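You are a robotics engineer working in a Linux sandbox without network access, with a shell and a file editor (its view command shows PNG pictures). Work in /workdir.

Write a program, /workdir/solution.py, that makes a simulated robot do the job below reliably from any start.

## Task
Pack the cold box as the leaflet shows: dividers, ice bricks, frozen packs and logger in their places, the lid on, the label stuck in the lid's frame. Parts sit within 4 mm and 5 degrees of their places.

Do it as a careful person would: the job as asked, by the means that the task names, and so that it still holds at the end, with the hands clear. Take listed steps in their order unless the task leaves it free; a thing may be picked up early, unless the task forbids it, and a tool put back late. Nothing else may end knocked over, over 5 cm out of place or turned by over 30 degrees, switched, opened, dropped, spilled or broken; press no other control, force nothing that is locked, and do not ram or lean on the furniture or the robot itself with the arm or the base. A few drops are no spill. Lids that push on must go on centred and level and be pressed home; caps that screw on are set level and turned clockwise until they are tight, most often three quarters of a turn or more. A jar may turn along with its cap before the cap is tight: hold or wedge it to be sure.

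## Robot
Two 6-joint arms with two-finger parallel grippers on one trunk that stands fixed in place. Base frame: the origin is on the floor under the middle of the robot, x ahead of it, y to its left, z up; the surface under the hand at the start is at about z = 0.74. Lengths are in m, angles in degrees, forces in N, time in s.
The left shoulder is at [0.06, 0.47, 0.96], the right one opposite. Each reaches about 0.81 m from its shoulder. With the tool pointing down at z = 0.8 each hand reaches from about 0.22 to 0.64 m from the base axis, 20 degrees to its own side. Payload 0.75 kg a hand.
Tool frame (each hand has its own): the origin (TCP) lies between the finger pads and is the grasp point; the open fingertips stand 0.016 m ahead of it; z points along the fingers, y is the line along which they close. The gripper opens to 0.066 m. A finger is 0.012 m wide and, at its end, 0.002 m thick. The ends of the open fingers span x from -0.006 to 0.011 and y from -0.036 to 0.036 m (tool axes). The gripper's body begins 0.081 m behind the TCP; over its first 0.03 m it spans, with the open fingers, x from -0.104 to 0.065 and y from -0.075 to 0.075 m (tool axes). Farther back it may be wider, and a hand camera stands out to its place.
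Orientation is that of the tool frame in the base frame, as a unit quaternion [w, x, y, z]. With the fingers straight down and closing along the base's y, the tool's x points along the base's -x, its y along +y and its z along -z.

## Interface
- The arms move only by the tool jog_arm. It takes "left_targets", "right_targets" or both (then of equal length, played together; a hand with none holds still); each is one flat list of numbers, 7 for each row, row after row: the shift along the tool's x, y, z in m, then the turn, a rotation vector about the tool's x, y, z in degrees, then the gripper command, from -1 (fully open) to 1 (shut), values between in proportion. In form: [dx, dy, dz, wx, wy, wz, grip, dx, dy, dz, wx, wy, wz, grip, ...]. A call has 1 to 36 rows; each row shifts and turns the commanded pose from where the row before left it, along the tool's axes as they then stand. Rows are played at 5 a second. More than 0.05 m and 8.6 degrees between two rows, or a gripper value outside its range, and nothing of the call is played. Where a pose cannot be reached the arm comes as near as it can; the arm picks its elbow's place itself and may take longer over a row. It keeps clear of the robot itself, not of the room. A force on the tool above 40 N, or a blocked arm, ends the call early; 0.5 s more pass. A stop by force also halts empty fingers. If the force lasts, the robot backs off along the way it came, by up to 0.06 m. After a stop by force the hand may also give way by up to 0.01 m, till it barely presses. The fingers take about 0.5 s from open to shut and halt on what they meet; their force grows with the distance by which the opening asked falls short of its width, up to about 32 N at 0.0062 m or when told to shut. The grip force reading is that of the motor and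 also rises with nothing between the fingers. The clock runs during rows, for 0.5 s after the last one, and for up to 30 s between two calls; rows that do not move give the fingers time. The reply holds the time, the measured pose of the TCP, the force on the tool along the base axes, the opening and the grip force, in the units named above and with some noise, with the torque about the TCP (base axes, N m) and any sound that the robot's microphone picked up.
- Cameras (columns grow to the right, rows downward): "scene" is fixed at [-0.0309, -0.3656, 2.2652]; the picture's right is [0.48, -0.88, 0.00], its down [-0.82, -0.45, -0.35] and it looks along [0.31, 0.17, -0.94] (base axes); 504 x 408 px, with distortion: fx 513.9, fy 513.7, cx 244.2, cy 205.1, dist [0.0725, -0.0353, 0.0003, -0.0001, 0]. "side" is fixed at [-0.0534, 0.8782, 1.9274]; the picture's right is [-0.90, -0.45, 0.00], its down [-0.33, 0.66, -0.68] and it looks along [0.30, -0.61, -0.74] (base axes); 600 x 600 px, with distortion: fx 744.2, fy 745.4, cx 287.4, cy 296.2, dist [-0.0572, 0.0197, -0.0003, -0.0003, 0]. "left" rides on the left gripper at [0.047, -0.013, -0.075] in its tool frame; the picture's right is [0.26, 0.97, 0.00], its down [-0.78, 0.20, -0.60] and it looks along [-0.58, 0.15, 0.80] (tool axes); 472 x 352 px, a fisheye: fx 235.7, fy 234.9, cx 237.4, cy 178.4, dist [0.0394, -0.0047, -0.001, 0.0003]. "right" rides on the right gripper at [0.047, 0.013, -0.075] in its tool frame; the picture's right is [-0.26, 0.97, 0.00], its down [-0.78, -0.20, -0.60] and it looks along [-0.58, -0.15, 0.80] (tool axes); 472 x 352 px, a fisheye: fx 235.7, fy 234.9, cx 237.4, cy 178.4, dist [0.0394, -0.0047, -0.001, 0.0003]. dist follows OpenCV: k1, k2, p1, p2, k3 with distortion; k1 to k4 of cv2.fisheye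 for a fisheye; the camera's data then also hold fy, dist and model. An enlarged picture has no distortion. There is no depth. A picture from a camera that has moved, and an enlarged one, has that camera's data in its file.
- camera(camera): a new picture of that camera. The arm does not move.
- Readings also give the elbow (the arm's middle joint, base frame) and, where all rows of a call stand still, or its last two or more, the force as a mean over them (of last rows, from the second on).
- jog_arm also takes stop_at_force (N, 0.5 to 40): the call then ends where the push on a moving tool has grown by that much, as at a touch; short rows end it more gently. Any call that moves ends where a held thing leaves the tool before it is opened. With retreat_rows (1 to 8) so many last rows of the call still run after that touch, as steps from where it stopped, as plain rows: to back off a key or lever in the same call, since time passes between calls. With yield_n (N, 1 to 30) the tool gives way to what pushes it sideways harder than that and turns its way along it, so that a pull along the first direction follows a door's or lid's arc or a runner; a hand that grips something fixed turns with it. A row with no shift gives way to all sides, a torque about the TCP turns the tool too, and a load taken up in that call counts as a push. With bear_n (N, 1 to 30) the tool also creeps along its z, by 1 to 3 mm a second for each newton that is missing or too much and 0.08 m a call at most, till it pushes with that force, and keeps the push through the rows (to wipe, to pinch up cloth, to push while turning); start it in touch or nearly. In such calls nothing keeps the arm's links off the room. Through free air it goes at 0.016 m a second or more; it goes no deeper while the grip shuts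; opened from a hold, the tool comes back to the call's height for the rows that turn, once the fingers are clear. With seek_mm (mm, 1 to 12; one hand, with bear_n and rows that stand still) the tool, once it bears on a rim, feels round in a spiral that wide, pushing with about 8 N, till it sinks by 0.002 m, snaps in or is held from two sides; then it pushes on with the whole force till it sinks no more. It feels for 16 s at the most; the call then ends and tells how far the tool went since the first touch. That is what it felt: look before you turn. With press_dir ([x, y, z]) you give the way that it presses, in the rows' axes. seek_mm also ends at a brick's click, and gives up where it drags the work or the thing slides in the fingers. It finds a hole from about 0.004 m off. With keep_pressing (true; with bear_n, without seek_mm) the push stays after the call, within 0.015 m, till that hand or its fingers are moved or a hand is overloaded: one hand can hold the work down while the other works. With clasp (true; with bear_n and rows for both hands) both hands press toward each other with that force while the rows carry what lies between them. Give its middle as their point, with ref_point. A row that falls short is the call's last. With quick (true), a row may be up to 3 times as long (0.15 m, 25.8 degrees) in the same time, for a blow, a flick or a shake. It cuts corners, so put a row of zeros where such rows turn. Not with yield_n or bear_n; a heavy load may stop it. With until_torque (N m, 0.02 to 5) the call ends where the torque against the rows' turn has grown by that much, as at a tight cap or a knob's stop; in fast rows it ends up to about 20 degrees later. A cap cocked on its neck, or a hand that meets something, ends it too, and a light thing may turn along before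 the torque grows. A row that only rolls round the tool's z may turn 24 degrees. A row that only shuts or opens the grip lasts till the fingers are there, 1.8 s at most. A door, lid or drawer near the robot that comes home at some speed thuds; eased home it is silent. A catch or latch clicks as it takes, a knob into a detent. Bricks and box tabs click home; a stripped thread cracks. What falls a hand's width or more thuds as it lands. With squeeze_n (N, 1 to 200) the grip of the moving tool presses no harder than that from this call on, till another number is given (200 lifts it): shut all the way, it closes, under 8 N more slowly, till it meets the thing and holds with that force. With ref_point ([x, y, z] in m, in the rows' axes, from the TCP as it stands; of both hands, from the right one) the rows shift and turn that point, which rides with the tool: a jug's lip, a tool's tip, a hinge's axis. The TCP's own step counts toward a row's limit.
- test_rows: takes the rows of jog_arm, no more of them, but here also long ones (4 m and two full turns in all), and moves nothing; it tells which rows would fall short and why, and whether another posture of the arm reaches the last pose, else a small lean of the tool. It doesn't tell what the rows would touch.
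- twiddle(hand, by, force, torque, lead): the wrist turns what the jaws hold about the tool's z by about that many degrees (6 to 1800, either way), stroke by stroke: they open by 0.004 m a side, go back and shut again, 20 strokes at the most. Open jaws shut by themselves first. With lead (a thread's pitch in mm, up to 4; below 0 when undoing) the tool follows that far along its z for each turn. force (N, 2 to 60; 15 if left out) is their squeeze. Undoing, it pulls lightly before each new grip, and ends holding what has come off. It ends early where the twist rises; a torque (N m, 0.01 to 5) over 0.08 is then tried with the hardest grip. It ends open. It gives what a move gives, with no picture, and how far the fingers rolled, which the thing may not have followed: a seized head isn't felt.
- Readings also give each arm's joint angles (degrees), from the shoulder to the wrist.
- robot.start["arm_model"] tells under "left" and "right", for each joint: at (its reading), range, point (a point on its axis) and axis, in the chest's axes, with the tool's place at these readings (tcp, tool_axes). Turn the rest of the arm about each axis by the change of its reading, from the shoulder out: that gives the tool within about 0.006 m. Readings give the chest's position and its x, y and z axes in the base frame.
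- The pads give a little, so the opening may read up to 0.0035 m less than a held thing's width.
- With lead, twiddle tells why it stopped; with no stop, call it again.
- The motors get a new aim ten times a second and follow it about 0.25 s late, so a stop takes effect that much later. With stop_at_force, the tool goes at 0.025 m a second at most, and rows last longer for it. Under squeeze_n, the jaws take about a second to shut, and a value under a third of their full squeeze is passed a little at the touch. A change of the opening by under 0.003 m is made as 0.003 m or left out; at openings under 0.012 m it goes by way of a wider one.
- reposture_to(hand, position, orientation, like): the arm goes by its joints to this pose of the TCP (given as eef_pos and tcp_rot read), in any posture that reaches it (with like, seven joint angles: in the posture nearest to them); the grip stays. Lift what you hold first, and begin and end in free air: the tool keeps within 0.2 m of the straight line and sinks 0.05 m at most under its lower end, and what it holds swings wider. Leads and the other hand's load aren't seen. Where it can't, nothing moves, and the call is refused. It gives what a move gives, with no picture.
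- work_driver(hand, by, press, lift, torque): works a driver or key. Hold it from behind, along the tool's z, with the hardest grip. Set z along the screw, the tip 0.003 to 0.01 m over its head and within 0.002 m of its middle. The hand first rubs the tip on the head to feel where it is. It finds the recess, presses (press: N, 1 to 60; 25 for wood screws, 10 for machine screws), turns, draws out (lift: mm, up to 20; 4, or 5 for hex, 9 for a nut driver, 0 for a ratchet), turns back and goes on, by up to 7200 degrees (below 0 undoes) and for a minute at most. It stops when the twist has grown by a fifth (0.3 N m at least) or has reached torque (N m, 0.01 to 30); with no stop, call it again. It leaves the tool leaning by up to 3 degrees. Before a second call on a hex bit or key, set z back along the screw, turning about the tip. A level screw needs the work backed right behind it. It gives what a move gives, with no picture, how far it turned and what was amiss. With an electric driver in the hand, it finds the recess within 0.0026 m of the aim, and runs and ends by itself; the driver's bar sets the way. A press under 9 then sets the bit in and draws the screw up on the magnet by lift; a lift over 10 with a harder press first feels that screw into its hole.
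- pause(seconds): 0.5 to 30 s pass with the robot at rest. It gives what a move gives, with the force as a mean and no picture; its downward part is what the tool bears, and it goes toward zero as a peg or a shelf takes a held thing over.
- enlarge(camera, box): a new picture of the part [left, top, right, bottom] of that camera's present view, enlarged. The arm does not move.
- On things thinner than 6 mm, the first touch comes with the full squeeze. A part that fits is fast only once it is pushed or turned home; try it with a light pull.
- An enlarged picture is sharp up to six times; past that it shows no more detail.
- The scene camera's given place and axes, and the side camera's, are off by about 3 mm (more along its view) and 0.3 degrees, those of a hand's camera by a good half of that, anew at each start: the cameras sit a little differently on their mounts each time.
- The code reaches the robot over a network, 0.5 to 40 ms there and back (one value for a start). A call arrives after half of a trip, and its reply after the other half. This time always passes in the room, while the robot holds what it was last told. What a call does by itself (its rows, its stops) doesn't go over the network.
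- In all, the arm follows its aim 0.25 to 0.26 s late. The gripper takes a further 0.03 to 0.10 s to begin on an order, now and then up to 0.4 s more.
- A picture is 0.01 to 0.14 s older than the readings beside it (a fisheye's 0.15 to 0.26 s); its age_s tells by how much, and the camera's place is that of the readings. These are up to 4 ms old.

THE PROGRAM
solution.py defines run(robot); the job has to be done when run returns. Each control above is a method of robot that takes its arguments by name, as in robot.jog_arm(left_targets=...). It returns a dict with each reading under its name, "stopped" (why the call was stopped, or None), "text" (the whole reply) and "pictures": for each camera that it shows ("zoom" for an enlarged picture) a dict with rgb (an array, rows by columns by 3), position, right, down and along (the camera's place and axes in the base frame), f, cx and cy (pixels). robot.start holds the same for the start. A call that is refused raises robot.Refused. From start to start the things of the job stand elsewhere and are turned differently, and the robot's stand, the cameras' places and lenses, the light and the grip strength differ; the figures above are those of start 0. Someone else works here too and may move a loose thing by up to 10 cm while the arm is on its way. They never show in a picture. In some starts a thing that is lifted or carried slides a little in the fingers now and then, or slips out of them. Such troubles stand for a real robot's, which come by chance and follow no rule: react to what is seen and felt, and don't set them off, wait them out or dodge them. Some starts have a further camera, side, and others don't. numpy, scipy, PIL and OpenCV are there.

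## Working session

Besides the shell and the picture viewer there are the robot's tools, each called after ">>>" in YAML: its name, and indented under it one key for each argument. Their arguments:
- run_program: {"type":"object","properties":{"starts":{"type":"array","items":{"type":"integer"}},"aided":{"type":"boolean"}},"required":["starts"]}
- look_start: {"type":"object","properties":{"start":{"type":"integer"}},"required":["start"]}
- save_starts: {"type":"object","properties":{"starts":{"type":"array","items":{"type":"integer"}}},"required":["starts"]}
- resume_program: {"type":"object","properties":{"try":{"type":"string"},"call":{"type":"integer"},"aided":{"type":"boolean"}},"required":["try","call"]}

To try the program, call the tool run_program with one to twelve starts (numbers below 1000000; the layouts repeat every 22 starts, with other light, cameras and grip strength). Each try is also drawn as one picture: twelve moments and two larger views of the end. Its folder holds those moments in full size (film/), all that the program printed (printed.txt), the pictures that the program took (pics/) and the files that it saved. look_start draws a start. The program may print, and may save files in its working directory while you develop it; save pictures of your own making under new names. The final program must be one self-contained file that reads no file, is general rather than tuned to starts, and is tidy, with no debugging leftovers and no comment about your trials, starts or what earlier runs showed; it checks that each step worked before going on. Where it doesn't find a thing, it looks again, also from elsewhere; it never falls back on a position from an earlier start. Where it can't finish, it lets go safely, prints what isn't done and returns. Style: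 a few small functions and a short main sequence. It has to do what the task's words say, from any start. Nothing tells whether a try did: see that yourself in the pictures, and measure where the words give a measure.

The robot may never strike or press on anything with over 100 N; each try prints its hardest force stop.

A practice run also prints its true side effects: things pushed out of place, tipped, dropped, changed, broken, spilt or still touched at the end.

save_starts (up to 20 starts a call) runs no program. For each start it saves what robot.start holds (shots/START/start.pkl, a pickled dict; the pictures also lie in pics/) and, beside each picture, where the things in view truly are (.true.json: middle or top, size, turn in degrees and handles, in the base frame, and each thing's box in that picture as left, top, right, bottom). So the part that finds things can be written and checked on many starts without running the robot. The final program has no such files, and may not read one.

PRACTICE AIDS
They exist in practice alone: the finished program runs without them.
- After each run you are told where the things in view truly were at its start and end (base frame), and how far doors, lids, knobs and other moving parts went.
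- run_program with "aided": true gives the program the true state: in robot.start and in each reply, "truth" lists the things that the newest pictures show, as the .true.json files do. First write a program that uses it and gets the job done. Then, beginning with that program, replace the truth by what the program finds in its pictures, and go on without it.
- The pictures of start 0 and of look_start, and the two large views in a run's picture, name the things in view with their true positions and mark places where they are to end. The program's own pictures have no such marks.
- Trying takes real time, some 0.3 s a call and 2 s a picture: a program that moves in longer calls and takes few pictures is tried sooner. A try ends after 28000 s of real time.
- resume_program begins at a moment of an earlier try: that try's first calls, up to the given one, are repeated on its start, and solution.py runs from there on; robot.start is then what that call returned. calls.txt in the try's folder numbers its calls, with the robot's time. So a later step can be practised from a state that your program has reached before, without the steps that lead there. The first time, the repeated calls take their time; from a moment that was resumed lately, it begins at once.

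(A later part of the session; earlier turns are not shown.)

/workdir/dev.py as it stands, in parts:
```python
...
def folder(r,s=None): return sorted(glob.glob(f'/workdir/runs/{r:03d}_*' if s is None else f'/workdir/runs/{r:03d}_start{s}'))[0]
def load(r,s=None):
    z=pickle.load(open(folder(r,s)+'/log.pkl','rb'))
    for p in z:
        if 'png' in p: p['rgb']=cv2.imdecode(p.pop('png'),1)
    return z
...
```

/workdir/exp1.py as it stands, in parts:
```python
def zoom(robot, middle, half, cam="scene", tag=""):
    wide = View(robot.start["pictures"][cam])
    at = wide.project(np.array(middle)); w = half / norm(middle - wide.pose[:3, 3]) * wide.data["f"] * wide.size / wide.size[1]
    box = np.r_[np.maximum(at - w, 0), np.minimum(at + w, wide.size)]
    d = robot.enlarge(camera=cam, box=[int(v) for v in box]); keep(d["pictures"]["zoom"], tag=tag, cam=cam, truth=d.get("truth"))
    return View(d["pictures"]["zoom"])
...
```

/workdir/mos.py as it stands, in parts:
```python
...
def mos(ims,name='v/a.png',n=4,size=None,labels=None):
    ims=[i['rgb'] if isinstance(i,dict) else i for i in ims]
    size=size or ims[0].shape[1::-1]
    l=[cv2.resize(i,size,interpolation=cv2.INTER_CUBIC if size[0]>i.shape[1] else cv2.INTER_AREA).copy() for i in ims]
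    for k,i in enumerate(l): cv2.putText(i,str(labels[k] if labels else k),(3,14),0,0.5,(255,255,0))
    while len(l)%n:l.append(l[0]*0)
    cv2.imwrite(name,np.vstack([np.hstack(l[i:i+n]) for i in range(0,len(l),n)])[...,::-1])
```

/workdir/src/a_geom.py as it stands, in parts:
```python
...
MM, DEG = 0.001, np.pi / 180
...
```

View /workdir/start0/pics/000_scene.png

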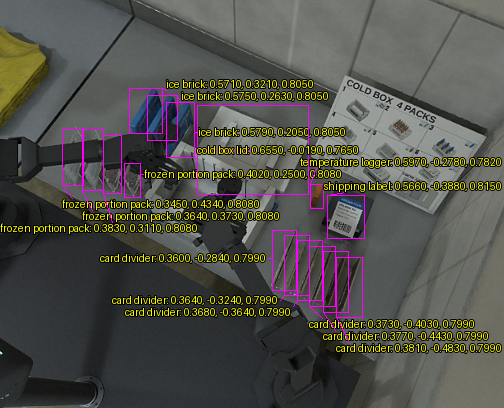

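View /workdir/start0/pics/000_side.png

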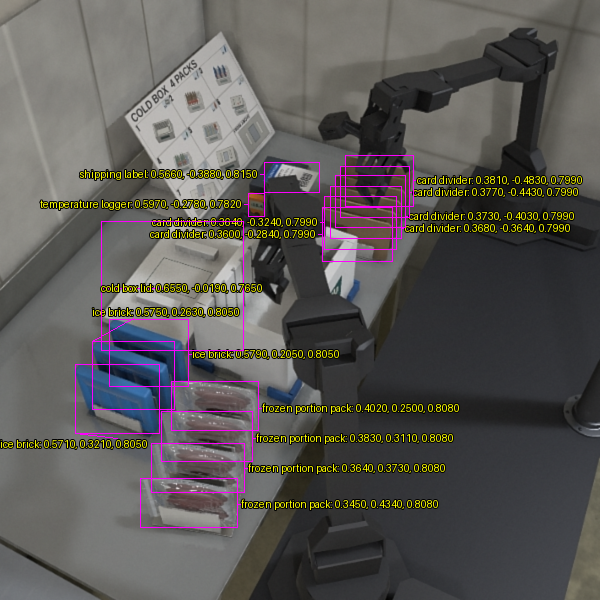

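```bash
cd /workdir && ls v | head -50; ls runs; cat exps/ins2.py; python -c "
import json
for t in json.load(open('shots/0/pics/000_scene.true.json'))['things']: print(t)"; cat mos.py
```

```text
a.png
b.png
c.png
d.png
scenes0.png
scenes1.png
003_start8
004_start8
005_start8
006_start8
007_start1
008_start1
008_start2
009_start1
009_start2
010_start0
010_start2
010_start3
010_start4
010_start5
010_start6
010_start7
010_start9
011_start0
011_start9
012_start3
012_start9
def main(robot):
    L, R = Arm(robot, "left"), Arm(robot, "right")
    for a in (L, R): a.move(tool(0.15, 0.17 * a.sign, 1.03, 40 * DEG))
    rows, world = {}, []
    for n, (mk, c, *_) in KINDS.items():
        rows[n] = [mk() for _ in range(c)]
        if n != "pack": survey(robot, rows[n], world)
        world += rows[n]
    box = rows["box"][0]; B = box.pose
    for t, q in zip(rows["pack"], truth(robot.start, "pack")[::-1]):
        t.pose = B @ inv(pose(0.411, -0.014, RIM)) @ pose(*q["centre"][:2], 0.872, rz=(q["yaw"] + 90) * DEG)
    def look(a, t=None, slack=np.zeros(6)):
        a.locate(a.picture(), world, t, np.array(slack) * U)
        if t: tru(t, box)
    def up(T, z=1.04):
        T = T.copy(); T[2, 3] = max(T[2, 3], z); return T
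    def watch(a):
        a.asked = OPEN; a.move(up(a.pose), B @ tool(0, 0.25 * a.sign, 0.17, 50 * DEG, -90 * a.sign * DEG))
    for a in (L, R):
        a.move(B @ tool(-0.06, 0.06 * a.sign, 0.07, 10 * DEG)); v = a.picture(); a.find_mount(v); a.locate(v, world)
        watch(a); look(a)
    def job(a, o, t, y, pitch, depth, thick, height, low, test=None):
        step(t.name, y); watch(o)
        g = tool(-0.016 * np.sin(pitch) + 0.0036 * np.cos(pitch) + 0.002, 0, -depth, pitch)
        pre = t.pose @ g @ pose(z=-0.07)
        a.asked = OPEN; a.move(up(a.pose, 0.98), up(pre, 0.98), pre); look(a, t, [2, 2, 1, 1, 0.3, 1])
        a.asked = thick + 0.024; a.move(t.pose @ g @ pose(z=-0.035), t.pose @ g, speed=0.06)
        a.grip(0); a.held, a.hold = t, inv(a.pose) @ t.pose
        e = six(g @ a.hold); log("  in hand", e / U); a.hold = inv(g) @ pose(*(e * [1, 0, 1, 0, 1, 0]))
        a.load = dict(divider=0.2, brick=3.7, pack=2)[t.name]; a.move(pose(z=0.07) @ a.pose, speed=0.08); a.place()
        aim = lambda h: B @ pose(0, y, height + h) @ inv(a.hold)
        a.move(up(a.pose, aim(0.02)[2, 3]), aim(0.02), aim(0.008)); 
        look(a, t, [2, 1, 2, 1.5, 1.5, 1]); look(o, t, [4, 0.3, 4, 0.1, 4, 0.1]); a.hold = inv(a.pose) @ t.pose; log("  in hand", six(g @ a.hold) / U)
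        def trial(dx, dy, wob, top, tilt=0):
            at = lambda h: B @ pose(dx * MM, y + dy * MM, top + h, ry=tilt * DEG) @ pose(z=height) @ inv(a.hold)
            a.move(at(0.025)); a.move(at(0.008), speed=0.04); a.place(); e = six(inv(B @ pose(0, y, top)) @ t.pose @ pose(z=-height)) / U
            a.move(at(-0.022), speed=0.02, wobble=wob * DEG); a.place(); f = six(inv(B @ pose(0, y, top)) @ t.pose @ pose(z=-height)) / U
            log("TRIAL", t.name, mode, wob, tilt, dx, dy, e.round(1), "->", f.round(1), a.force[2])
        mode = 32
        if test == "d":
            for wob in (0, 0.7):
                for dx, dy in ((0, 0), (2, 0), (-2, 0), (4, 0), (-4, 0), (0, 1.5), (0, -1.5), (0, 3), (0, -3), (0, 4.5), (0, -4.5), (2, 2), (-2, -2)): trial(dx, dy, wob, 0)
                a.move(aim(0.01)); look(a, t, [2, 1, 2, 1.5, 1.5, 1]); look(o, t, [4, 0.3, 4, 0.1, 4, 0.1]); a.hold = inv(a.pose) @ t.pose; log("  in hand", six(g @ a.hold) / U)
        if test == "b":
            for wob, tilt in ((0, 0), (0.7, 0), (0.7, 2)):
                for dx, dy in ((0, 0), (0, 1.5), (0, -1.5), (0, 3), (0, -3), (0, 4.5), (0, -4.5)): trial(dx, dy, wob, -0.032, tilt)
                a.move(aim(0.01)); look(a, t, [2, 1, 2, 1.5, 1.5, 1]); look(o, t, [4, 0.3, 4, 0.1, 4, 0.1]); a.hold = inv(a.pose) @ t.pose; log("  in hand", six(g @ a.hold) / U)
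        a.move(aim(0.02)); a.move(aim(-0.05), speed=0.02, wobble=0.7 * DEG)
        end = aim(0); end[2, 3] = low
        a.move(end, speed=0.05); a.place(); look(o, t, [4, 0.3, 4, 0.1, 4, 0.1])
        a.grip(thick + 0.008); a.load = 0; a.held = None; t.pose = B @ pose(0, y, FLOOR + height - RIM)
        a.move(up(a.pose, 0.97)); look(o, t, [2, 1, 4, 1, 1, 1])
    D = rows["divider"]
    job(R, L, D[5], GROOVES[4], 35 * DEG, 0.004, 0.004, 0.11, 0.885, "d")
    job(R, L, D[4], GROOVES[3], 40 * DEG, 0.004, 0.004, 0.11, 0.892)
    job(R, L, D[3], GROOVES[2], 45 * DEG, 0.006, 0.004, 0.11, 0.895, "d")
    job(L, R, rows["brick"][0], 0.018, 45 * DEG, 0.006, 0.022, 0.122, 0.897, "b")
    job(L, R, rows["pack"][0], -0.016, 42 * DEG, 0.012, 0.03, 0.128, 0.897, "b")
{'name': 'card divider', 'centre': [0.36, -0.284, 0.799], 'size': [0.004, 0.165, 0.11], 'yaw': -84.0, 'tilt': 0, 'foot_top_z': [0.744, 0.854], 'box': [272, 230, 296, 290]}
{'name': 'card divider', 'centre': [0.364, -0.324, 0.799], 'size': [0.004, 0.165, 0.11], 'yaw': -84.0, 'tilt': 0, 'foot_top_z': [0.744, 0.854], 'box': [284, 235, 309, 295]}
{'name': 'card divider', 'centre': [0.368, -0.364, 0.799], 'size': [0.004, 0.165, 0.11], 'yaw': -84.0, 'tilt': 0, 'foot_top_z': [0.744, 0.854], 'box': [297, 240, 322, 300]}
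{'name': 'card divider', 'centre': [0.373, -0.403, 0.799], 'size': [0.004, 0.165, 0.11], 'yaw': -84.0, 'tilt': 0, 'foot_top_z': [0.744, 0.854], 'box': [309, 246, 335, 306]}
{'name': 'card divider', 'centre': [0.377, -0.443, 0.799], 'size': [0.004, 0.165, 0.11], 'yaw': -84.0, 'tilt': 0, 'foot_top_z': [0.744, 0.854], 'box': [323, 251, 348, 312]}
{'name': 'card divider', 'centre': [0.381, -0.483, 0.799], 'size': [0.004, 0.165, 0.11], 'yaw': -84.0, 'tilt': 0, 'foot_top_z': [0.744, 0.854], 'box': [336, 257, 362, 317]}
{'name': 'ice brick', 'centre': [0.571, 0.321, 0.805], 'size': [0.022, 0.15, 0.122], 'yaw': -86.0, 'tilt': 0, 'foot_top_z': [0.744, 0.866], 'box': [129, 88, 162, 133]}
{'name': 'ice brick', 'centre': [0.575, 0.263, 0.805], 'size': [0.022, 0.15, 0.122], 'yaw': -86.0, 'tilt': 0, 'foot_top_z': [0.744, 0.866], 'box': [147, 95, 177, 140]}
{'name': 'ice brick', 'centre': [0.579, 0.205, 0.805], 'size': [0.022, 0.15, 0.122], 'yaw': -86.0, 'tilt': 0, 'foot_top_z': [0.744, 0.866], 'box': [166, 102, 194, 157]}
{'name': 'frozen portion pack', 'centre': [0.345, 0.434, 0.808], 'size': [0.128, 0.15, 0.03], 'yaw': -69.0, 'tilt': 90, 'foot_top_z': [0.744, 0.872], 'box': [62, 129, 83, 185]}
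{'name': 'frozen portion pack', 'centre': [0.364, 0.373, 0.808], 'size': [0.128, 0.15, 0.03], 'yaw': -69.0, 'tilt': 90, 'foot_top_z': [0.744, 0.872], 'box': [82, 129, 103, 190]}
{'name': 'frozen portion pack', 'centre': [0.383, 0.311, 0.808], 'size': [0.128, 0.15, 0.03], 'yaw': -69.0, 'tilt': 90, 'foot_top_z': [0.744, 0.872], 'box': [103, 135, 121, 193]}
{'name': 'frozen portion pack', 'centre': [0.402, 0.25, 0.808], 'size': [0.128, 0.15, 0.03], 'yaw': -69.0, 'tilt': 90, 'foot_top_z': [0.744, 0.872], 'box': [124, 163, 140, 197]}
{'name': 'temperature logger', 'centre': [0.597, -0.278, 0.782], 'size': [0.018, 0.046, 0.085], 'yaw': -83.0, 'tilt': 0, 'foot_top_z': [0.74, 0.825], 'box': [310, 184, 323, 208]}
{'name': 'cold box lid', 'centre': [0.655, -0.019, 0.765], 'size': [0.318, 0.2, 0.05], 'yaw': -86.0, 'tilt': 0, 'foot_top_z': [0.74, 0.79], 'box': [197, 105, 308, 194]}
{'name': 'shipping label', 'centre': [0.566, -0.388, 0.815], 'size': [0.076, 0.114, 0.0], 'yaw': -84.0, 'tilt': 0, 'foot_top_z': [0.814, 0.816], 'box': [327, 195, 364, 238]}
import cv2,numpy as np
def mos(ims,name='v/a.png',n=4,size=None,labels=None):
    ims=[i['rgb'] if isinstance(i,dict) else i for i in ims]
    size=size or ims[0].shape[1::-1]
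    l=[cv2.resize(i,size,interpolation=cv2.INTER_CUBIC if size[0]>i.shape[1] else cv2.INTER_AREA).copy() for i in ims]
    for k,i in enumerate(l): cv2.putText(i,str(labels[k] if labels else k),(3,14),0,0.5,(255,255,0))
    while len(l)%n:l.append(l[0]*0)
    cv2.imwrite(name,np.vstack([np.hstack(l[i:i+n]) for i in range(0,len(l),n)])[...,::-1])
```

```bash
cd /workdir && ls runs/003_start8 runs/003_start8/pics runs/004_start8 runs/004_start8/pics | head -80; ls pics | head
```

```text
runs/003_start8:
calls.txt
film
film.png
pics
printed.txt
solution.py

runs/003_start8/pics:
000_left.json
000_left.png
000_right.json
000_right.png
000_scene.json
000_scene.png
000_side.json
000_side.png
002_scene.json
002_scene.png
003_zoom.json
003_zoom.png

runs/004_start8:
calls.txt
film
film.png
pics
printed.txt
solution.py
z.pkl

runs/004_start8/pics:
000_left.json
000_left.png
000_right.json
000_right.png
000_scene.json
000_scene.png
000_side.json
000_side.png
002_scene.json
002_scene.png
003_zoom.json
003_zoom.png
004_zoom.json
004_zoom.png
005_zoom.json
005_zoom.png
006_zoom.json
006_zoom.png
007_zoom.json
007_zoom.png
008_zoom.json
008_zoom.png
009_zoom.json
009_zoom.png
010_zoom.json
010_zoom.png
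011_zoom.json
011_zoom.png
012_zoom.json
012_zoom.png
013_zoom.json
013_zoom.png
014_zoom.json
014_zoom.png
015_zoom.json
015_zoom.png
016_side.json
016_side.png
017_zoom.json
017_zoom.png
018_zoom.json
018_zoom.png
019_zoom.json
019_zoom.png
020_zoom.json
020_zoom.png
021_zoom.json
021_zoom.png
```

```bash
cd /workdir && python -c "
from mos import *
import glob
fs=sorted(glob.glob('runs/004_start8/pics/*zoom.png'))
mos([cv2.imread(f)[...,::-1] for f in fs],n=5,size=(300,243),labels=[f[-12:-4] for f in fs])
"
```

```text
(no output)
```

View /workdir/v/a.png

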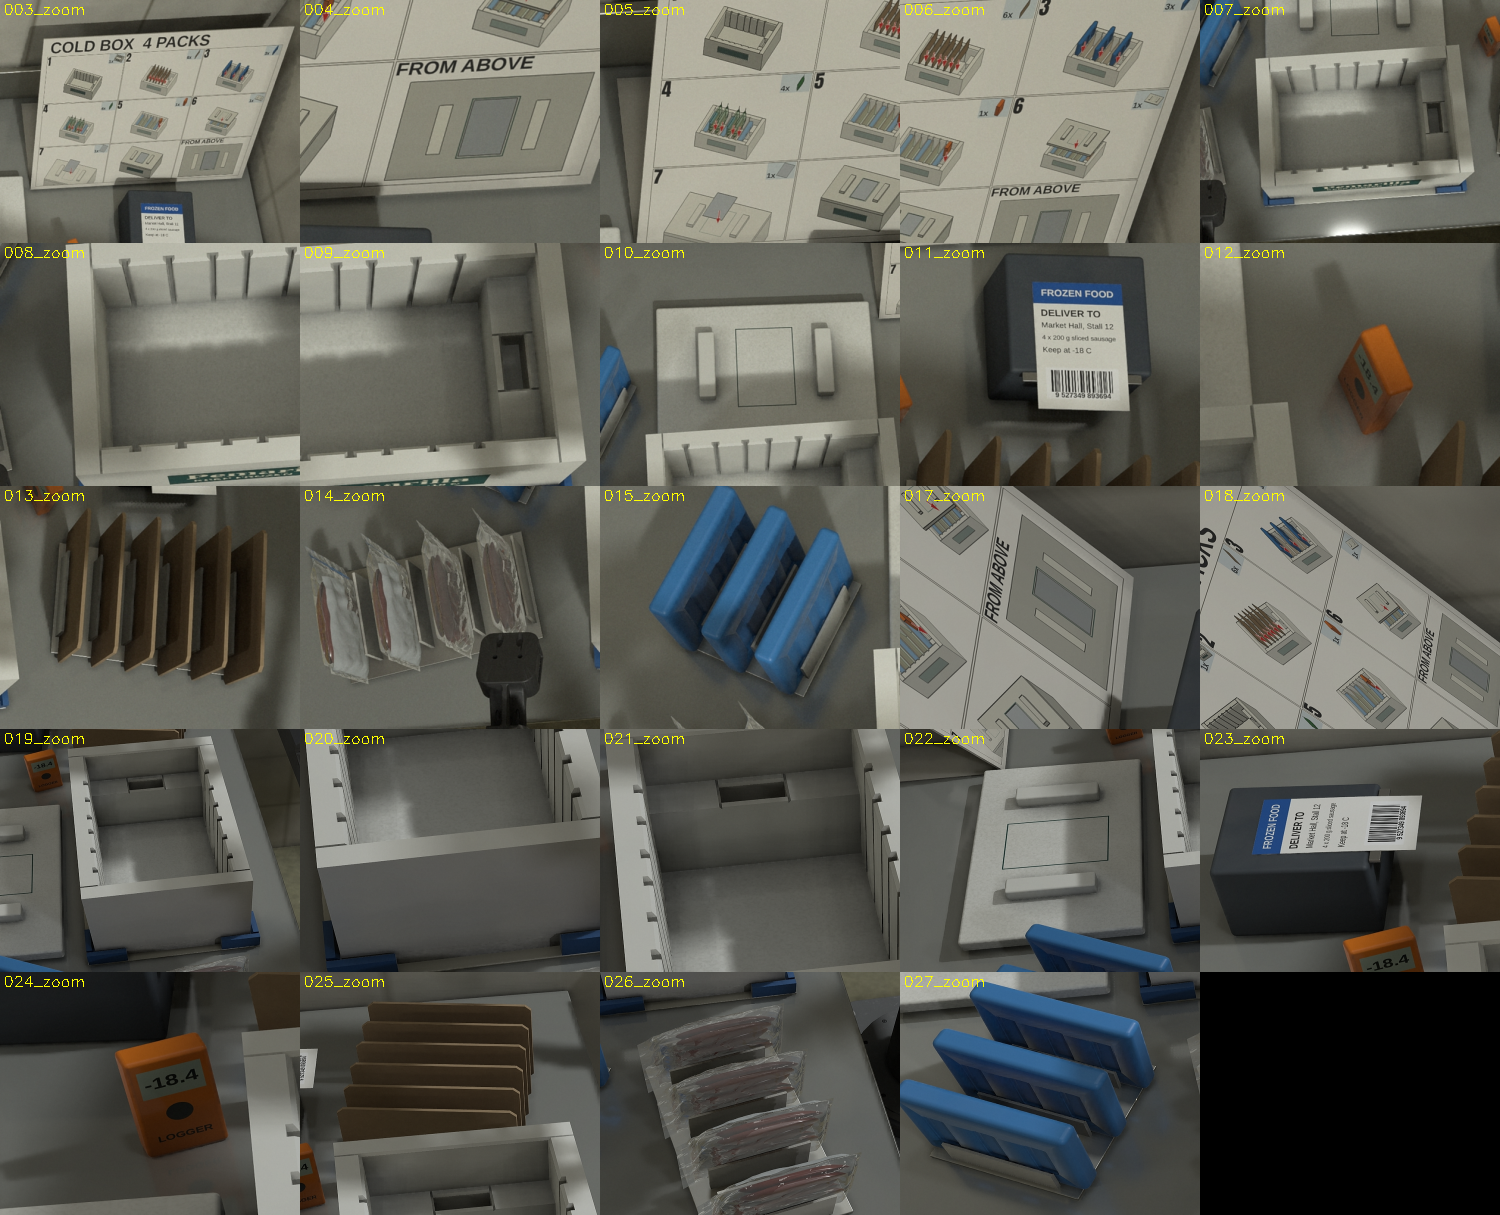

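```bash
cd /workdir && cat > t4.py <<'E'
from dev import *
import matplotlib; matplotlib.use('Agg'); import matplotlib.pyplot as plt
E
python t4.py; python -c "
from dev import *
for s in (3,9):
  J=pickle.load(open(folder(12,s)+'/jl.pkl','rb'))
  for side in ('left','right'):
    r=[j for j in J if j[0]==side]
    lead=np.array([j[2] for j in r]);tq=np.array([j[3] for j in r]);way=np.array([j[4] for j in r])
    print(s,side,len(r))
    for k in range(6):
      A=np.c_[lead[:,k],np.ones(len(r))]
      c,res,*_=np.linalg.lstsq(A,tq[:,k],rcond=None)
      print(k,c,'rms',np.std(tq[:,k]-A@c).round(3),'sd tq',tq[:,k].std().round(3),'lead sd',(lead[:,k].std()/DEG).round(2))
"; tail -5 runs/011_start0/calls.txt; python - <<'E'
import pickle
d=pickle.load(open('/workdir/shots/0/start.pkl','rb'))
print(d.keys()); print(d['arm_model']); print(d['text'][:1500])
E
```

```text
3 left 6
0 [-158.83   -0.61] rms 1.11 sd tq 1.427 lead sd 0.32
1 [-43.86   0.48] rms 0.491 sd tq 0.637 lead sd 0.53
2 [-259.46   -1.64] rms 1.343 sd tq 2.172 lead sd 0.38
3 [9.94 0.17] rms 0.371 sd tq 0.38 lead sd 0.48
4 [353.14   1.71] rms 1.389 sd tq 1.763 lead sd 0.18
5 [ 0.91 -0.  ] rms 0.057 sd tq 0.057 lead sd 0.49
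3 right 104
0 [-54.75   0.2 ] rms 0.778 sd tq 0.809 lead sd 0.23
1 [-154.82   -1.31] rms 1.672 sd tq 2.786 lead sd 0.82
2 [-158.97    0.86] rms 1.145 sd tq 2.3 lead sd 0.72
3 [-47.34  -0.19] rms 0.57 sd tq 0.661 lead sd 0.4
4 [46.08 -0.01] rms 1.061 sd tq 1.108 lead sd 0.4
5 [-7.79  0.02] rms 0.055 sd tq 0.074 lead sd 0.36
9 left 6
0 [-74.8   -0.05] rms 0.903 sd tq 0.979 lead sd 0.29
1 [-74.46   0.46] rms 0.712 sd tq 0.906 lead sd 0.43
2 [-262.52   -1.98] rms 1.261 sd tq 1.835 lead sd 0.29
3 [-11.54   0.18] rms 0.402 sd tq 0.415 lead sd 0.52
4 [21.21  0.35] rms 1.289 sd tq 1.29 lead sd 0.07
5 [-3.59 -0.02] rms 0.077 sd tq 0.083 lead sd 0.5
9 right 107
0 [-77.31   0.04] rms 0.781 sd tq 0.86 lead sd 0.27
1 [-206.44   -1.52] rms 1.677 sd tq 3.315 lead sd 0.79
2 [-205.68    0.34] rms 1.158 sd tq 2.933 lead sd 0.75
3 [-7.96 -0.18] rms 0.7 sd tq 0.703 lead sd 0.45
4 [41.43 -0.08] rms 1.132 sd tq 1.184 lead sd 0.48
5 [-5.15 -0.03] rms 0.094 sd tq 0.109 lead sd 0.62
193 309.7 s jog_arm
194 309.7 s camera
195 311.6 s jog_arm
196 313.2 s jog_arm
197 313.2 s camera
dict_keys(['stopped', 'text', 't', 'left_eef_pos', 'left_tcp_rot', 'left_contact_force', 'left_wrist_torque', 'left_opening', 'left_grasp_force', 'left_joint angles', 'left_elbow', 'right_eef_pos', 'right_tcp_rot', 'right_contact_force', 'right_wrist_torque', 'right_opening', 'right_grasp_force', 'right_joint angles', 'right_elbow', 'chest position', 'chest axes', 'pictures', 'arm_model'])
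{'left': {'at': [53.15, 22.68, 0.0, 68.26, 0.02, 90.38, 52.85], 'range': [[-175.0, 175.0], [-104.0, 70.0], [0.0, 0.0], [2.0, 178.0], [-175.0, 175.0], [-105.0, 126.0], [-175.0, 175.0]], 'point': [[0.06, 0.47, -0.048], [0.06, 0.47, 0.0], [0.06, 0.47, 0.0], [0.1623, 0.3335, 0.2538], [0.2823, 0.1735, 0.2506], [0.3422, 0.0935, 0.2489], [0.3407, 0.0954, 0.1442]], 'axis': [[0.0, 0.0, -1.0], [0.8002, 0.5997, 0.0], [0.0, 0.0, 0.0], [0.8002, 0.5997, 0.0], [-0.5997, 0.8001, 0.0164], [0.8002, 0.5998, -0.0004], [0.0141, -0.0182, 0.9997]], 'slides': [False, False, False, False, False, False, False], 'tcp': [0.3395, 0.0971, 0.0492], 'tool_axes': [[-0.9999, 0.0043, 0.0134], [0.0046, 0.9998, 0.0181], [-0.0133, 0.0181, -0.9997]]}, 'right': {'at': [59.76, 7.94, 0.0, 77.22, 0.08, 96.08, 59.4], 'range': [[-175.0, 175.0], [-104.0, 70.0], [0.0, 0.0], [2.0, 178.0], [-175.0, 175.0], [-105.0, 126.0], [-175.0, 175.0]], 'point': [[0.06, -0.47, -0.0481], [0.06, -0.47, 0.0], [0.06, -0.47, 0.0], [0.1106, -0.3832, 0.2889], [0.2109, -0.2111, 0.3058], [0.2611, -0.125, 0.3142], [0.2598, -0.1269, 0.2095]], 'axis': [[0.0, 0.0, 1.0], [-0.864, 0.5036, 0.0], [0.0, 0.0, 0.0], [-0.864, 0.5036, 0.0], [0.5018, 0.8609, 0.0843], [-0.864, 0.5035, 0.0014], [-0.0121, -0.018, -0.9998]], 'slides': [False, False, False, False, False, False, False], 'tcp': [0.2587, -0.1286, 0.1145], 'tool_axes': [[-0.9999, -0.0055, 0.0114], [-0.0057, 0.9998, -0.0179], [-0.0113, -0.018, -0.9998]]}}
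t: 0.0
left_eef_pos: [0.3394, 0.097, 1.0092]
left_tcp_rot: [-0.007, 0.002, 1.0, 0.009]
left_contact_force: [0.0, -0.2, -0.6]
left_wrist_torque: [-0.03, 0.02, -0.01]
left_opening: 0.066
left_grasp_force: 0.0
left_joint angles: [53.1, 22.7, 0.0, 68.3, 0.0, 90.4, 52.8]
left_elbow: [0.1621, 0.333, 1.2141]
right_eef_pos: [0.2588, -0.1288, 1.0746]
right_tcp_rot: [-0.006, -0.003, 1.0, -0.009]
right_contact_force: [-0.7, -0.1, -0.2]
right_wrist_torque: [-0.01, 0.0, -0.01]
right_opening: 0.066
right_grasp_force: 0.0
right_joint angles: [59.8, 7.9, 0.0, 77.2, 0.1, 96.1, 59.4]
right_elbow: [0.1109, -0.383, 1.2489]
chest position: [-0.0, -0.0001, 0.9599]
chest axes: [[1.0, 0.0, 0.0], [0.0, 1.0, 0.0], [0.0, 0.0, 1.0]]Traceback (most recent call last):
  File "/workdir/t4.py", line 2, in <module>
    import matplotlib; matplotlib.use('Agg'); import matplotlib.pyplot as plt
    ^^^^^^^^^^^^^^^^^
ModuleNotFoundError: No module named 'matplotlib'
```

```bash
cd /workdir && python -c "
from dev import *
for s in (3,9):
  J=pickle.load(open(folder(12,s)+'/jl.pkl','rb'))
  for j in J[:34]:
    print(j[0][0],j[7],j[8],'way',(j[4]/DEG).round(2),'lead',(j[2]/DEG).round(2),'miss',(j[6]/DEG).round(2))
" | sed -E 's/\[ +/[/g; s/ +/ /g; s/ \]/]/g'
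```

```text
l 10 0.15 way [-4.58 -0.53 1.58 2.86 2.4 -4.85] lead [0.19 -0.46 0.08 -0.44 -0.17 0.55] miss [-0.39 0.01 0.38 0.6 0.31 -0.81]
r 10 0.15 way [4.21 0.56 1.08 -2.93 1.75 4.87] lead [-0.12 0.4 0.01 0.53 0.13 -0.4] miss [0.32 0.04 0.45 -0.67 0.01 0.65]
l 12 0.15 way [1.63 3.68 -5.48 -2.04 2.42 2.39] lead [0.17 0.46 -0.51 -0.14 -0. 0.32] miss [0.03 0.26 0.05 -0. 0.15 -0.07]
l 23 0.15 way [1.84 1.11 -0.98 -1.45 3.02 4.44] lead [-0.18 0.57 -0.99 0.55 -0.1 -0.38] miss [0.37 -0.04 0.53 -0.7 0.24 0.62]
r 12 0.15 way [-1.71 3.35 -4.82 2.04 2.11 -2.41] lead [-0.17 0.32 -0.44 0.16 0.03 -0.15] miss [-0.03 0.38 -0.02 -0.02 0.12 -0.1]
r 24 0.15 way [-1.8 1.01 -0.8 1.27 2.75 -4.55] lead [-0.03 0.32 -0.68 -0.18 0.04 -0.21] miss [-0.17 0.19 0.22 0.33 0.11 -0.03]
l 3 0.15 way [-0.33 -0.25 0.02 -1.43 -0.17 0.93] lead [-0.65 -0.57 -0.25 0.5 -0.34 -0.42] miss [0.45 0.03 0.47 -0.66 0.19 0.67]
r 27 0.15 way [-0.01 1.73 1.24 -1.76 -2.12 2.72] lead [0.06 0.62 0.35 0.13 -0.29 -0.37] miss [-0.09 -0.18 0.11 -0.28 0.14 0.63]
r 9 0.06 way [-0.64 1.13 -0.18 -1.14 -0.89 0.86] lead [-0.23 0.54 -0.14 -0.92 -0.18 0.68] miss [0.03 -0.07 -0.32 0.78 0.03 -0.44]
r 7 0.08 way [0. -1.05 -0.65 1.23 1.18 -1.74] lead [0.16 -0.59 -0.24 -0.39 0.07 0.17] miss [-0.15 0.09 -0.25 0.52 0.08 -0.41]
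r 17 0.15 way [-0. 0.11 2.12 -0.39 -1.88 1.25] lead [0.05 0.02 0.97 -0.2 -0.74 0.47] miss [-0.06 0.62 -0.54 0.02 0.57 -0.23]
r 3 0.15 way [0.07 -0.8 -1. 0.5 0.93 -0.56] lead [0.22 -1.21 -0.23 -0.04 -0.25 0.05] miss [-0.04 0.45 -0.23 0.15 0.38 -0.29]
r 4 0.04 way [0.01 -0.06 0.91 -0.22 -0.88 0.6] lead [0.07 -0.85 0.89 -0.11 -0.64 0.35] miss [-0.02 0.21 -0.45 -0.07 0.47 -0.1]
r 12 0.02 way [0. 0.06 0.29 -0.08 -0.31 0.21] lead [-0.07 0.02 1.09 -0.34 -0.89 0.46] miss [0.07 0.5 -0.66 0.17 0.72 -0.21]
r 4 0.15 way [-0.08 -0.29 -2.2 0.45 1.91 -1.43] lead [-0.3 -1.3 -0.12 -0.06 -0.21 0.01] miss [0.12 0.54 -0.33 0.17 0.33 -0.25]
r 4 0.04 way [-0.04 -0.09 0.94 -0.22 -0.87 0.58] lead [-0.27 -1.01 0.91 -0.15 -0.76 0.7] miss [0.15 0.3 -0.47 -0.03 0.6 -0.45]
r 11 0.02 way [-0.01 0.05 0.33 -0.09 -0.35 0.25] lead [-0.26 0.02 0.93 -0.22 -0.63 0.39] miss [0.22 0.49 -0.49 0.04 0.47 -0.14]
r 4 0.15 way [0.06 -0.48 -1.94 0.42 1.98 -1.22] lead [0.19 -1.55 0.36 -0.01 -0.64 0.34] miss [-0.03 0.79 -0.81 0.13 0.77 -0.59]
r 4 0.04 way [0.01 -0.16 1.07 -0.21 -0.99 0.68] lead [-0. -1.18 0.47 -0.06 -0.22 0.19] miss [0.03 0.43 -0.01 -0.13 0.05 0.07]
r 10 0.02 way [-0. 0.05 0.34 -0.09 -0.35 0.24] lead [-0.06 -0.04 0.91 0.39 -0.71 0.01] miss [0.05 0.5 -0.48 -0.57 0.55 0.25]
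r 4 0.15 way [-0.2 -0.16 -2.47 0.71 1.97 -1.7] lead [-0.27 -1.28 -0.05 -0.03 -0.38 0.01] miss [0.08 0.53 -0.4 0.14 0.5 -0.25]
r 4 0.04 way [-0.02 -0.09 0.96 -0.21 -0.92 0.58] lead [-0.18 -1.11 0.5 -0.22 -0.27 0.34] miss [0.1 0.4 -0.04 0.03 0.1 -0.08]
r 10 0.02 way [-0.01 0.05 0.34 -0.11 -0.36 0.26] lead [-0.64 0.86 1.79 0.54 -1.05 0.69] miss [0.62 -0.5 -1.19 -0.73 0.87 -0.37]
r 3 0.15 way [0.11 -0.69 -2.39 1.09 3.11 -1.69] lead [0.06 -1.27 -0.11 0.37 -0.37 -0.04] miss [0.14 0.52 -0.36 -0.26 0.5 -0.21]
r 4 0.04 way [-0.04 -0.08 0.94 -0.1 -0.91 0.57] lead [-0.29 -0.82 0.7 -0.13 -0.43 0.55] miss [0.16 0.14 -0.26 -0.05 0.26 -0.3]
r 11 0.02 way [-0.01 0.07 0.31 -0.09 -0.33 0.24] lead [0.09 0.14 1.03 0.06 -0.53 0.55] miss [-0.14 0.42 -0.59 -0.24 0.37 -0.29]
r 4 0.15 way [-0.06 -0.12 -2.45 0.59 2.06 -1.48] lead [-0.16 -1.3 0.1 -0.17 -0.54 0.09] miss [-0. 0.55 -0.57 0.28 0.67 -0.33]
r 4 0.04 way [0. -0.09 1.01 -0.25 -0.97 0.61] lead [-0.04 -1.04 1.4 -0.29 -1.02 0.58] miss [0.04 0.32 -0.95 0.11 0.85 -0.33]
r 12 0.02 way [-0. 0.05 0.33 -0.09 -0.33 0.22] lead [-0.3 0.93 1.99 0.52 -0.92 0.82] miss [0.3 -0.58 -1.37 -0.71 0.74 -0.49]
r 3 0.15 way [-0.23 -0.52 -2.52 1.21 2.98 -2.12] lead [-0.34 -1.14 -0.22 -0.18 0.02 -0.05] miss [0.14 0.39 -0.24 0.29 0.1 -0.18]
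r 4 0.04 way [-0.04 -0.04 0.91 -0.26 -0.8 0.56] lead [-0.34 -0.83 0.87 -0.24 -0.47 0.54] miss [0.21 0.3 -0.43 0.05 0.3 -0.29]
r 11 0.02 way [-0.01 0.06 0.32 -0.1 -0.33 0.24] lead [-0.51 0.8 1.72 0.69 -0.86 0.55] miss [0.46 -0.38 -1.16 -0.88 0.7 -0.23]
r 3 0.15 way [-0.1 0.1 -3.79 1.33 3.49 -2.31] lead [0.12 -0.03 0.35 0.04 -0.64 -0.03] miss [-0.31 0.66 -0.83 0.08 0.78 -0.21]
r 4 0.04 way [0.09 -0.13 1.09 -0.19 -1. 0.57] lead [0.17 -1.35 1.45 -0.13 -1.12 0.54] miss [0.02 0.61 -0.99 -0.05 0.95 -0.28]
l 10 0.15 way [-4.26 0.64 1.88 3.03 1.02 -5.43] lead [-0.03 0.42 -0.09 -0.35 -0.04 0.3] miss [-0.17 0.02 0.55 0.5 0.19 -0.55]
r 10 0.15 way [4.34 0.15 0.88 -2.88 2.3 4.64] lead [-0.06 0.39 0.03 0.46 -0.09 -0.36] miss [0.26 0.04 0.43 -0.61 0.24 0.61]
l 12 0.15 way [1.6 3.5 -5.16 -2.05 2.24 2.33] lead [0.36 0.37 -0.77 -0.51 0.15 0.5] miss [-0.16 0.34 0.31 0.37 -0.01 -0.25]
l 23 0.15 way [1.94 1.02 -0.84 -1.62 2.91 4.74] lead [-0.08 0.45 -0.98 0.52 0.01 0.02] miss [0.28 0.06 0.52 -0.67 0.13 0.23]
r 11 0.15 way [-1.88 3.52 -4.97 2.29 2.1 -2.69] lead [-0.34 0.22 -0.34 0.25 -0.14 -0.54] miss [0.14 0.47 -0.12 -0.11 0.29 0.29]
r 24 0.15 way [-1.84 1.16 -0.98 1.29 2.93 -4.35] lead [0.09 0.32 -0.98 -0.37 -0.22 0.29] miss [-0.29 0.18 0.53 0.53 0.36 -0.54]
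l 3 0.15 way [-0.84 -0.1 -0.31 0.42 -0.22 -0.19] lead [-0.58 -0.6 -0.38 0.67 0.08 -0.68] miss [0.39 0.09 -0.07 -0.52 -0.24 0.44]
r 26 0.15 way [0.01 1.84 1.27 -2.13 -2.18 3.09] lead [0.2 0.47 0.39 0.16 0.1 -0.1] miss [-0.17 -0.05 0.07 -0.31 -0.25 0.35]
r 9 0.06 way [-0.65 1.22 -0.2 -1.37 -0.9 1.09] lead [-0.24 0.65 -0.28 -0.63 0.14 0.62] miss [0.04 -0.21 -0.18 0.48 -0.29 -0.36]
r 7 0.08 way [-0.01 -1.08 -0.69 1.43 1.23 -1.92] lead [-0.07 -0.44 -0.63 0.04 0.46 -0.31] miss [0.04 -0.04 0.15 0.09 -0.31 0.06]
r 15 0.15 way [0.01 0.13 2.09 -0.4 -1.88 1.24] lead [0.01 0.15 0.72 0.02 -0.71 0.17] miss [0.01 0.5 -0.3 -0.2 0.55 0.08]
r 2 0.15 way [-0.21 -0.49 -3.39 0.87 2.01 -1.87] lead [-0.39 -0.98 -0.99 0.14 0.11 -0.32] miss [0.19 0.21 0.56 -0.03 0.01 0.08]
r 3 0.04 way [-0.09 -0.01 1.19 -0.27 -1.33 0.84] lead [-0.43 -0.31 0.71 -0.12 -0.45 0.2] miss [0.24 0.13 -0.27 -0.06 0.28 0.05]
r 11 0.02 way [-0.02 0.07 0.32 -0.09 -0.33 0.22] lead [-0.44 1.17 1.78 0.62 -0.76 0.89] miss [0.39 -0.74 -1.16 -0.82 0.59 -0.55]
r 3 0.15 way [-0.31 -0.05 -3.27 1.32 3.24 -2.26] lead [-0.32 -0.54 -0.63 0.01 -0.1 -0.14] miss [0.12 -0.02 0.15 0.11 0.23 -0.11]
r 4 0.04 way [-0.03 0.07 0.8 -0.2 -0.84 0.54] lead [-0.29 -0.03 1. -0.33 -0.68 0.45] miss [0.17 0.61 -0.56 0.16 0.51 -0.2]
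r 10 0.02 way [-0.01 0.03 0.38 -0.12 -0.39 0.27] lead [-0.58 1.02 1.66 0.55 -0.79 0.5] miss [0.53 -0.79 -1.05 -0.73 0.6 -0.18]
r 3 0.15 way [-0.07 -0.34 -2.83 1.17 3.25 -2.06] lead [-0.2 -1.16 -0.61 0.16 0.11 -0.35] miss [0.03 0.4 0.17 -0.04 0.01 0.11]
r 3 0.04 way [-0.01 -0.1 1.38 -0.26 -1.33 0.82] lead [-0.13 -1.01 1.14 -0.37 -0.86 0.72] miss [0.08 0.3 -0.7 0.2 0.69 -0.47]
r 12 0.02 way [-0. 0.05 0.31 -0.1 -0.32 0.24] lead [-0.17 1.08 1.52 0.49 -0.67 0.68] miss [0.16 -0.69 -0.94 -0.68 0.5 -0.37]
r 3 0.15 way [-0.41 0.14 -3.71 1.33 3.28 -2.62] lead [-0.57 0.24 -0.57 0.3 -0.29 -0.37] miss [0.37 0.4 0.09 -0.19 0.42 0.12]
r 4 0.04 way [-0.11 -0.06 0.83 -0.12 -0.89 0.48] lead [-0.48 -0.85 0.97 -0.24 -0.75 0.41] miss [0.29 0.24 -0.52 0.06 0.58 -0.16]
r 11 0.02 way [-0.02 0.06 0.33 -0.1 -0.35 0.24] lead [-0.56 0.83 1.59 0.27 -0.89 0.9] miss [0.49 -0.38 -1.04 -0.45 0.71 -0.6]
r 3 0.15 way [0.17 -0.73 -2.53 0.95 3.21 -1.6] lead [0.09 -1.16 -0.57 0.27 -0.19 -0.48] miss [0.11 0.4 0.12 -0.16 0.32 0.23]
r 4 0.04 way [-0.03 -0.05 0.81 -0.13 -0.86 0.45] lead [-0.21 -0.69 0.52 -0.31 -0.4 0.69] miss [0.1 0.14 -0.08 0.14 0.23 -0.44]
r 11 0.02 way [-0.01 0.07 0.3 -0.1 -0.33 0.26] lead [0.1 0.65 0.76 0.56 -0.12 0.34] miss [-0.12 -0.12 -0.31 -0.74 -0.03 -0.07]
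r 3 0.15 way [-0.12 -0.11 -4.1 1.33 3.63 -2.66] lead [-0.45 -0.89 -0.44 0.22 -0.27 -0.51] miss [0.26 0.17 -0.04 -0.11 0.4 0.27]
r 4 0.04 way [-0.07 0.02 0.86 -0.14 -0.89 0.43] lead [-0.4 0.14 0.64 0.05 -0.55 0.09] miss [0.22 0.04 -0.2 -0.23 0.39 0.17]
r 12 0.02 way [-0.01 0.07 0.28 -0.07 -0.31 0.19] lead [-0.14 0.34 1.01 0.03 -0.47 0.49] miss [0.09 0.21 -0.57 -0.19 0.31 -0.23]
r 3 0.15 way [-0.14 -0.9 -2.97 0.96 3.2 -2.29] lead [-0.44 -1.57 0.23 0.16 -0.72 -0.23] miss [0.25 0.81 -0.67 -0.06 0.84 0.]
r 4 0.04 way [-0.07 -0.17 1.03 -0.16 -1.01 0.51] lead [-0.41 -1.3 0.47 0.16 -0.24 0.05] miss [0.24 0.55 -0. -0.35 0.06 0.22]
r 10 0.02 way [-0.02 0.04 0.34 -0.08 -0.35 0.23] lead [-0.31 0.22 0.78 0.18 -0.64 0.19] miss [0.24 0.15 -0.34 -0.35 0.48 0.07]
r 4 0.15 way [-0. 0.01 -2.62 0.59 2.15 -1.45] lead [0.01 -0.15 -0.53 0.11 -0.11 -0.18] miss [-0.03 0.23 0.05 0.01 0.25 -0.07]
r 4 0.04 way [0.01 -0.01 0.84 -0.17 -0.84 0.53] lead [0.05 -0.12 -0.07 0.25 0.12 -0.33] miss [-0.01 -0.01 0.51 -0.43 -0.28 0.57]
```

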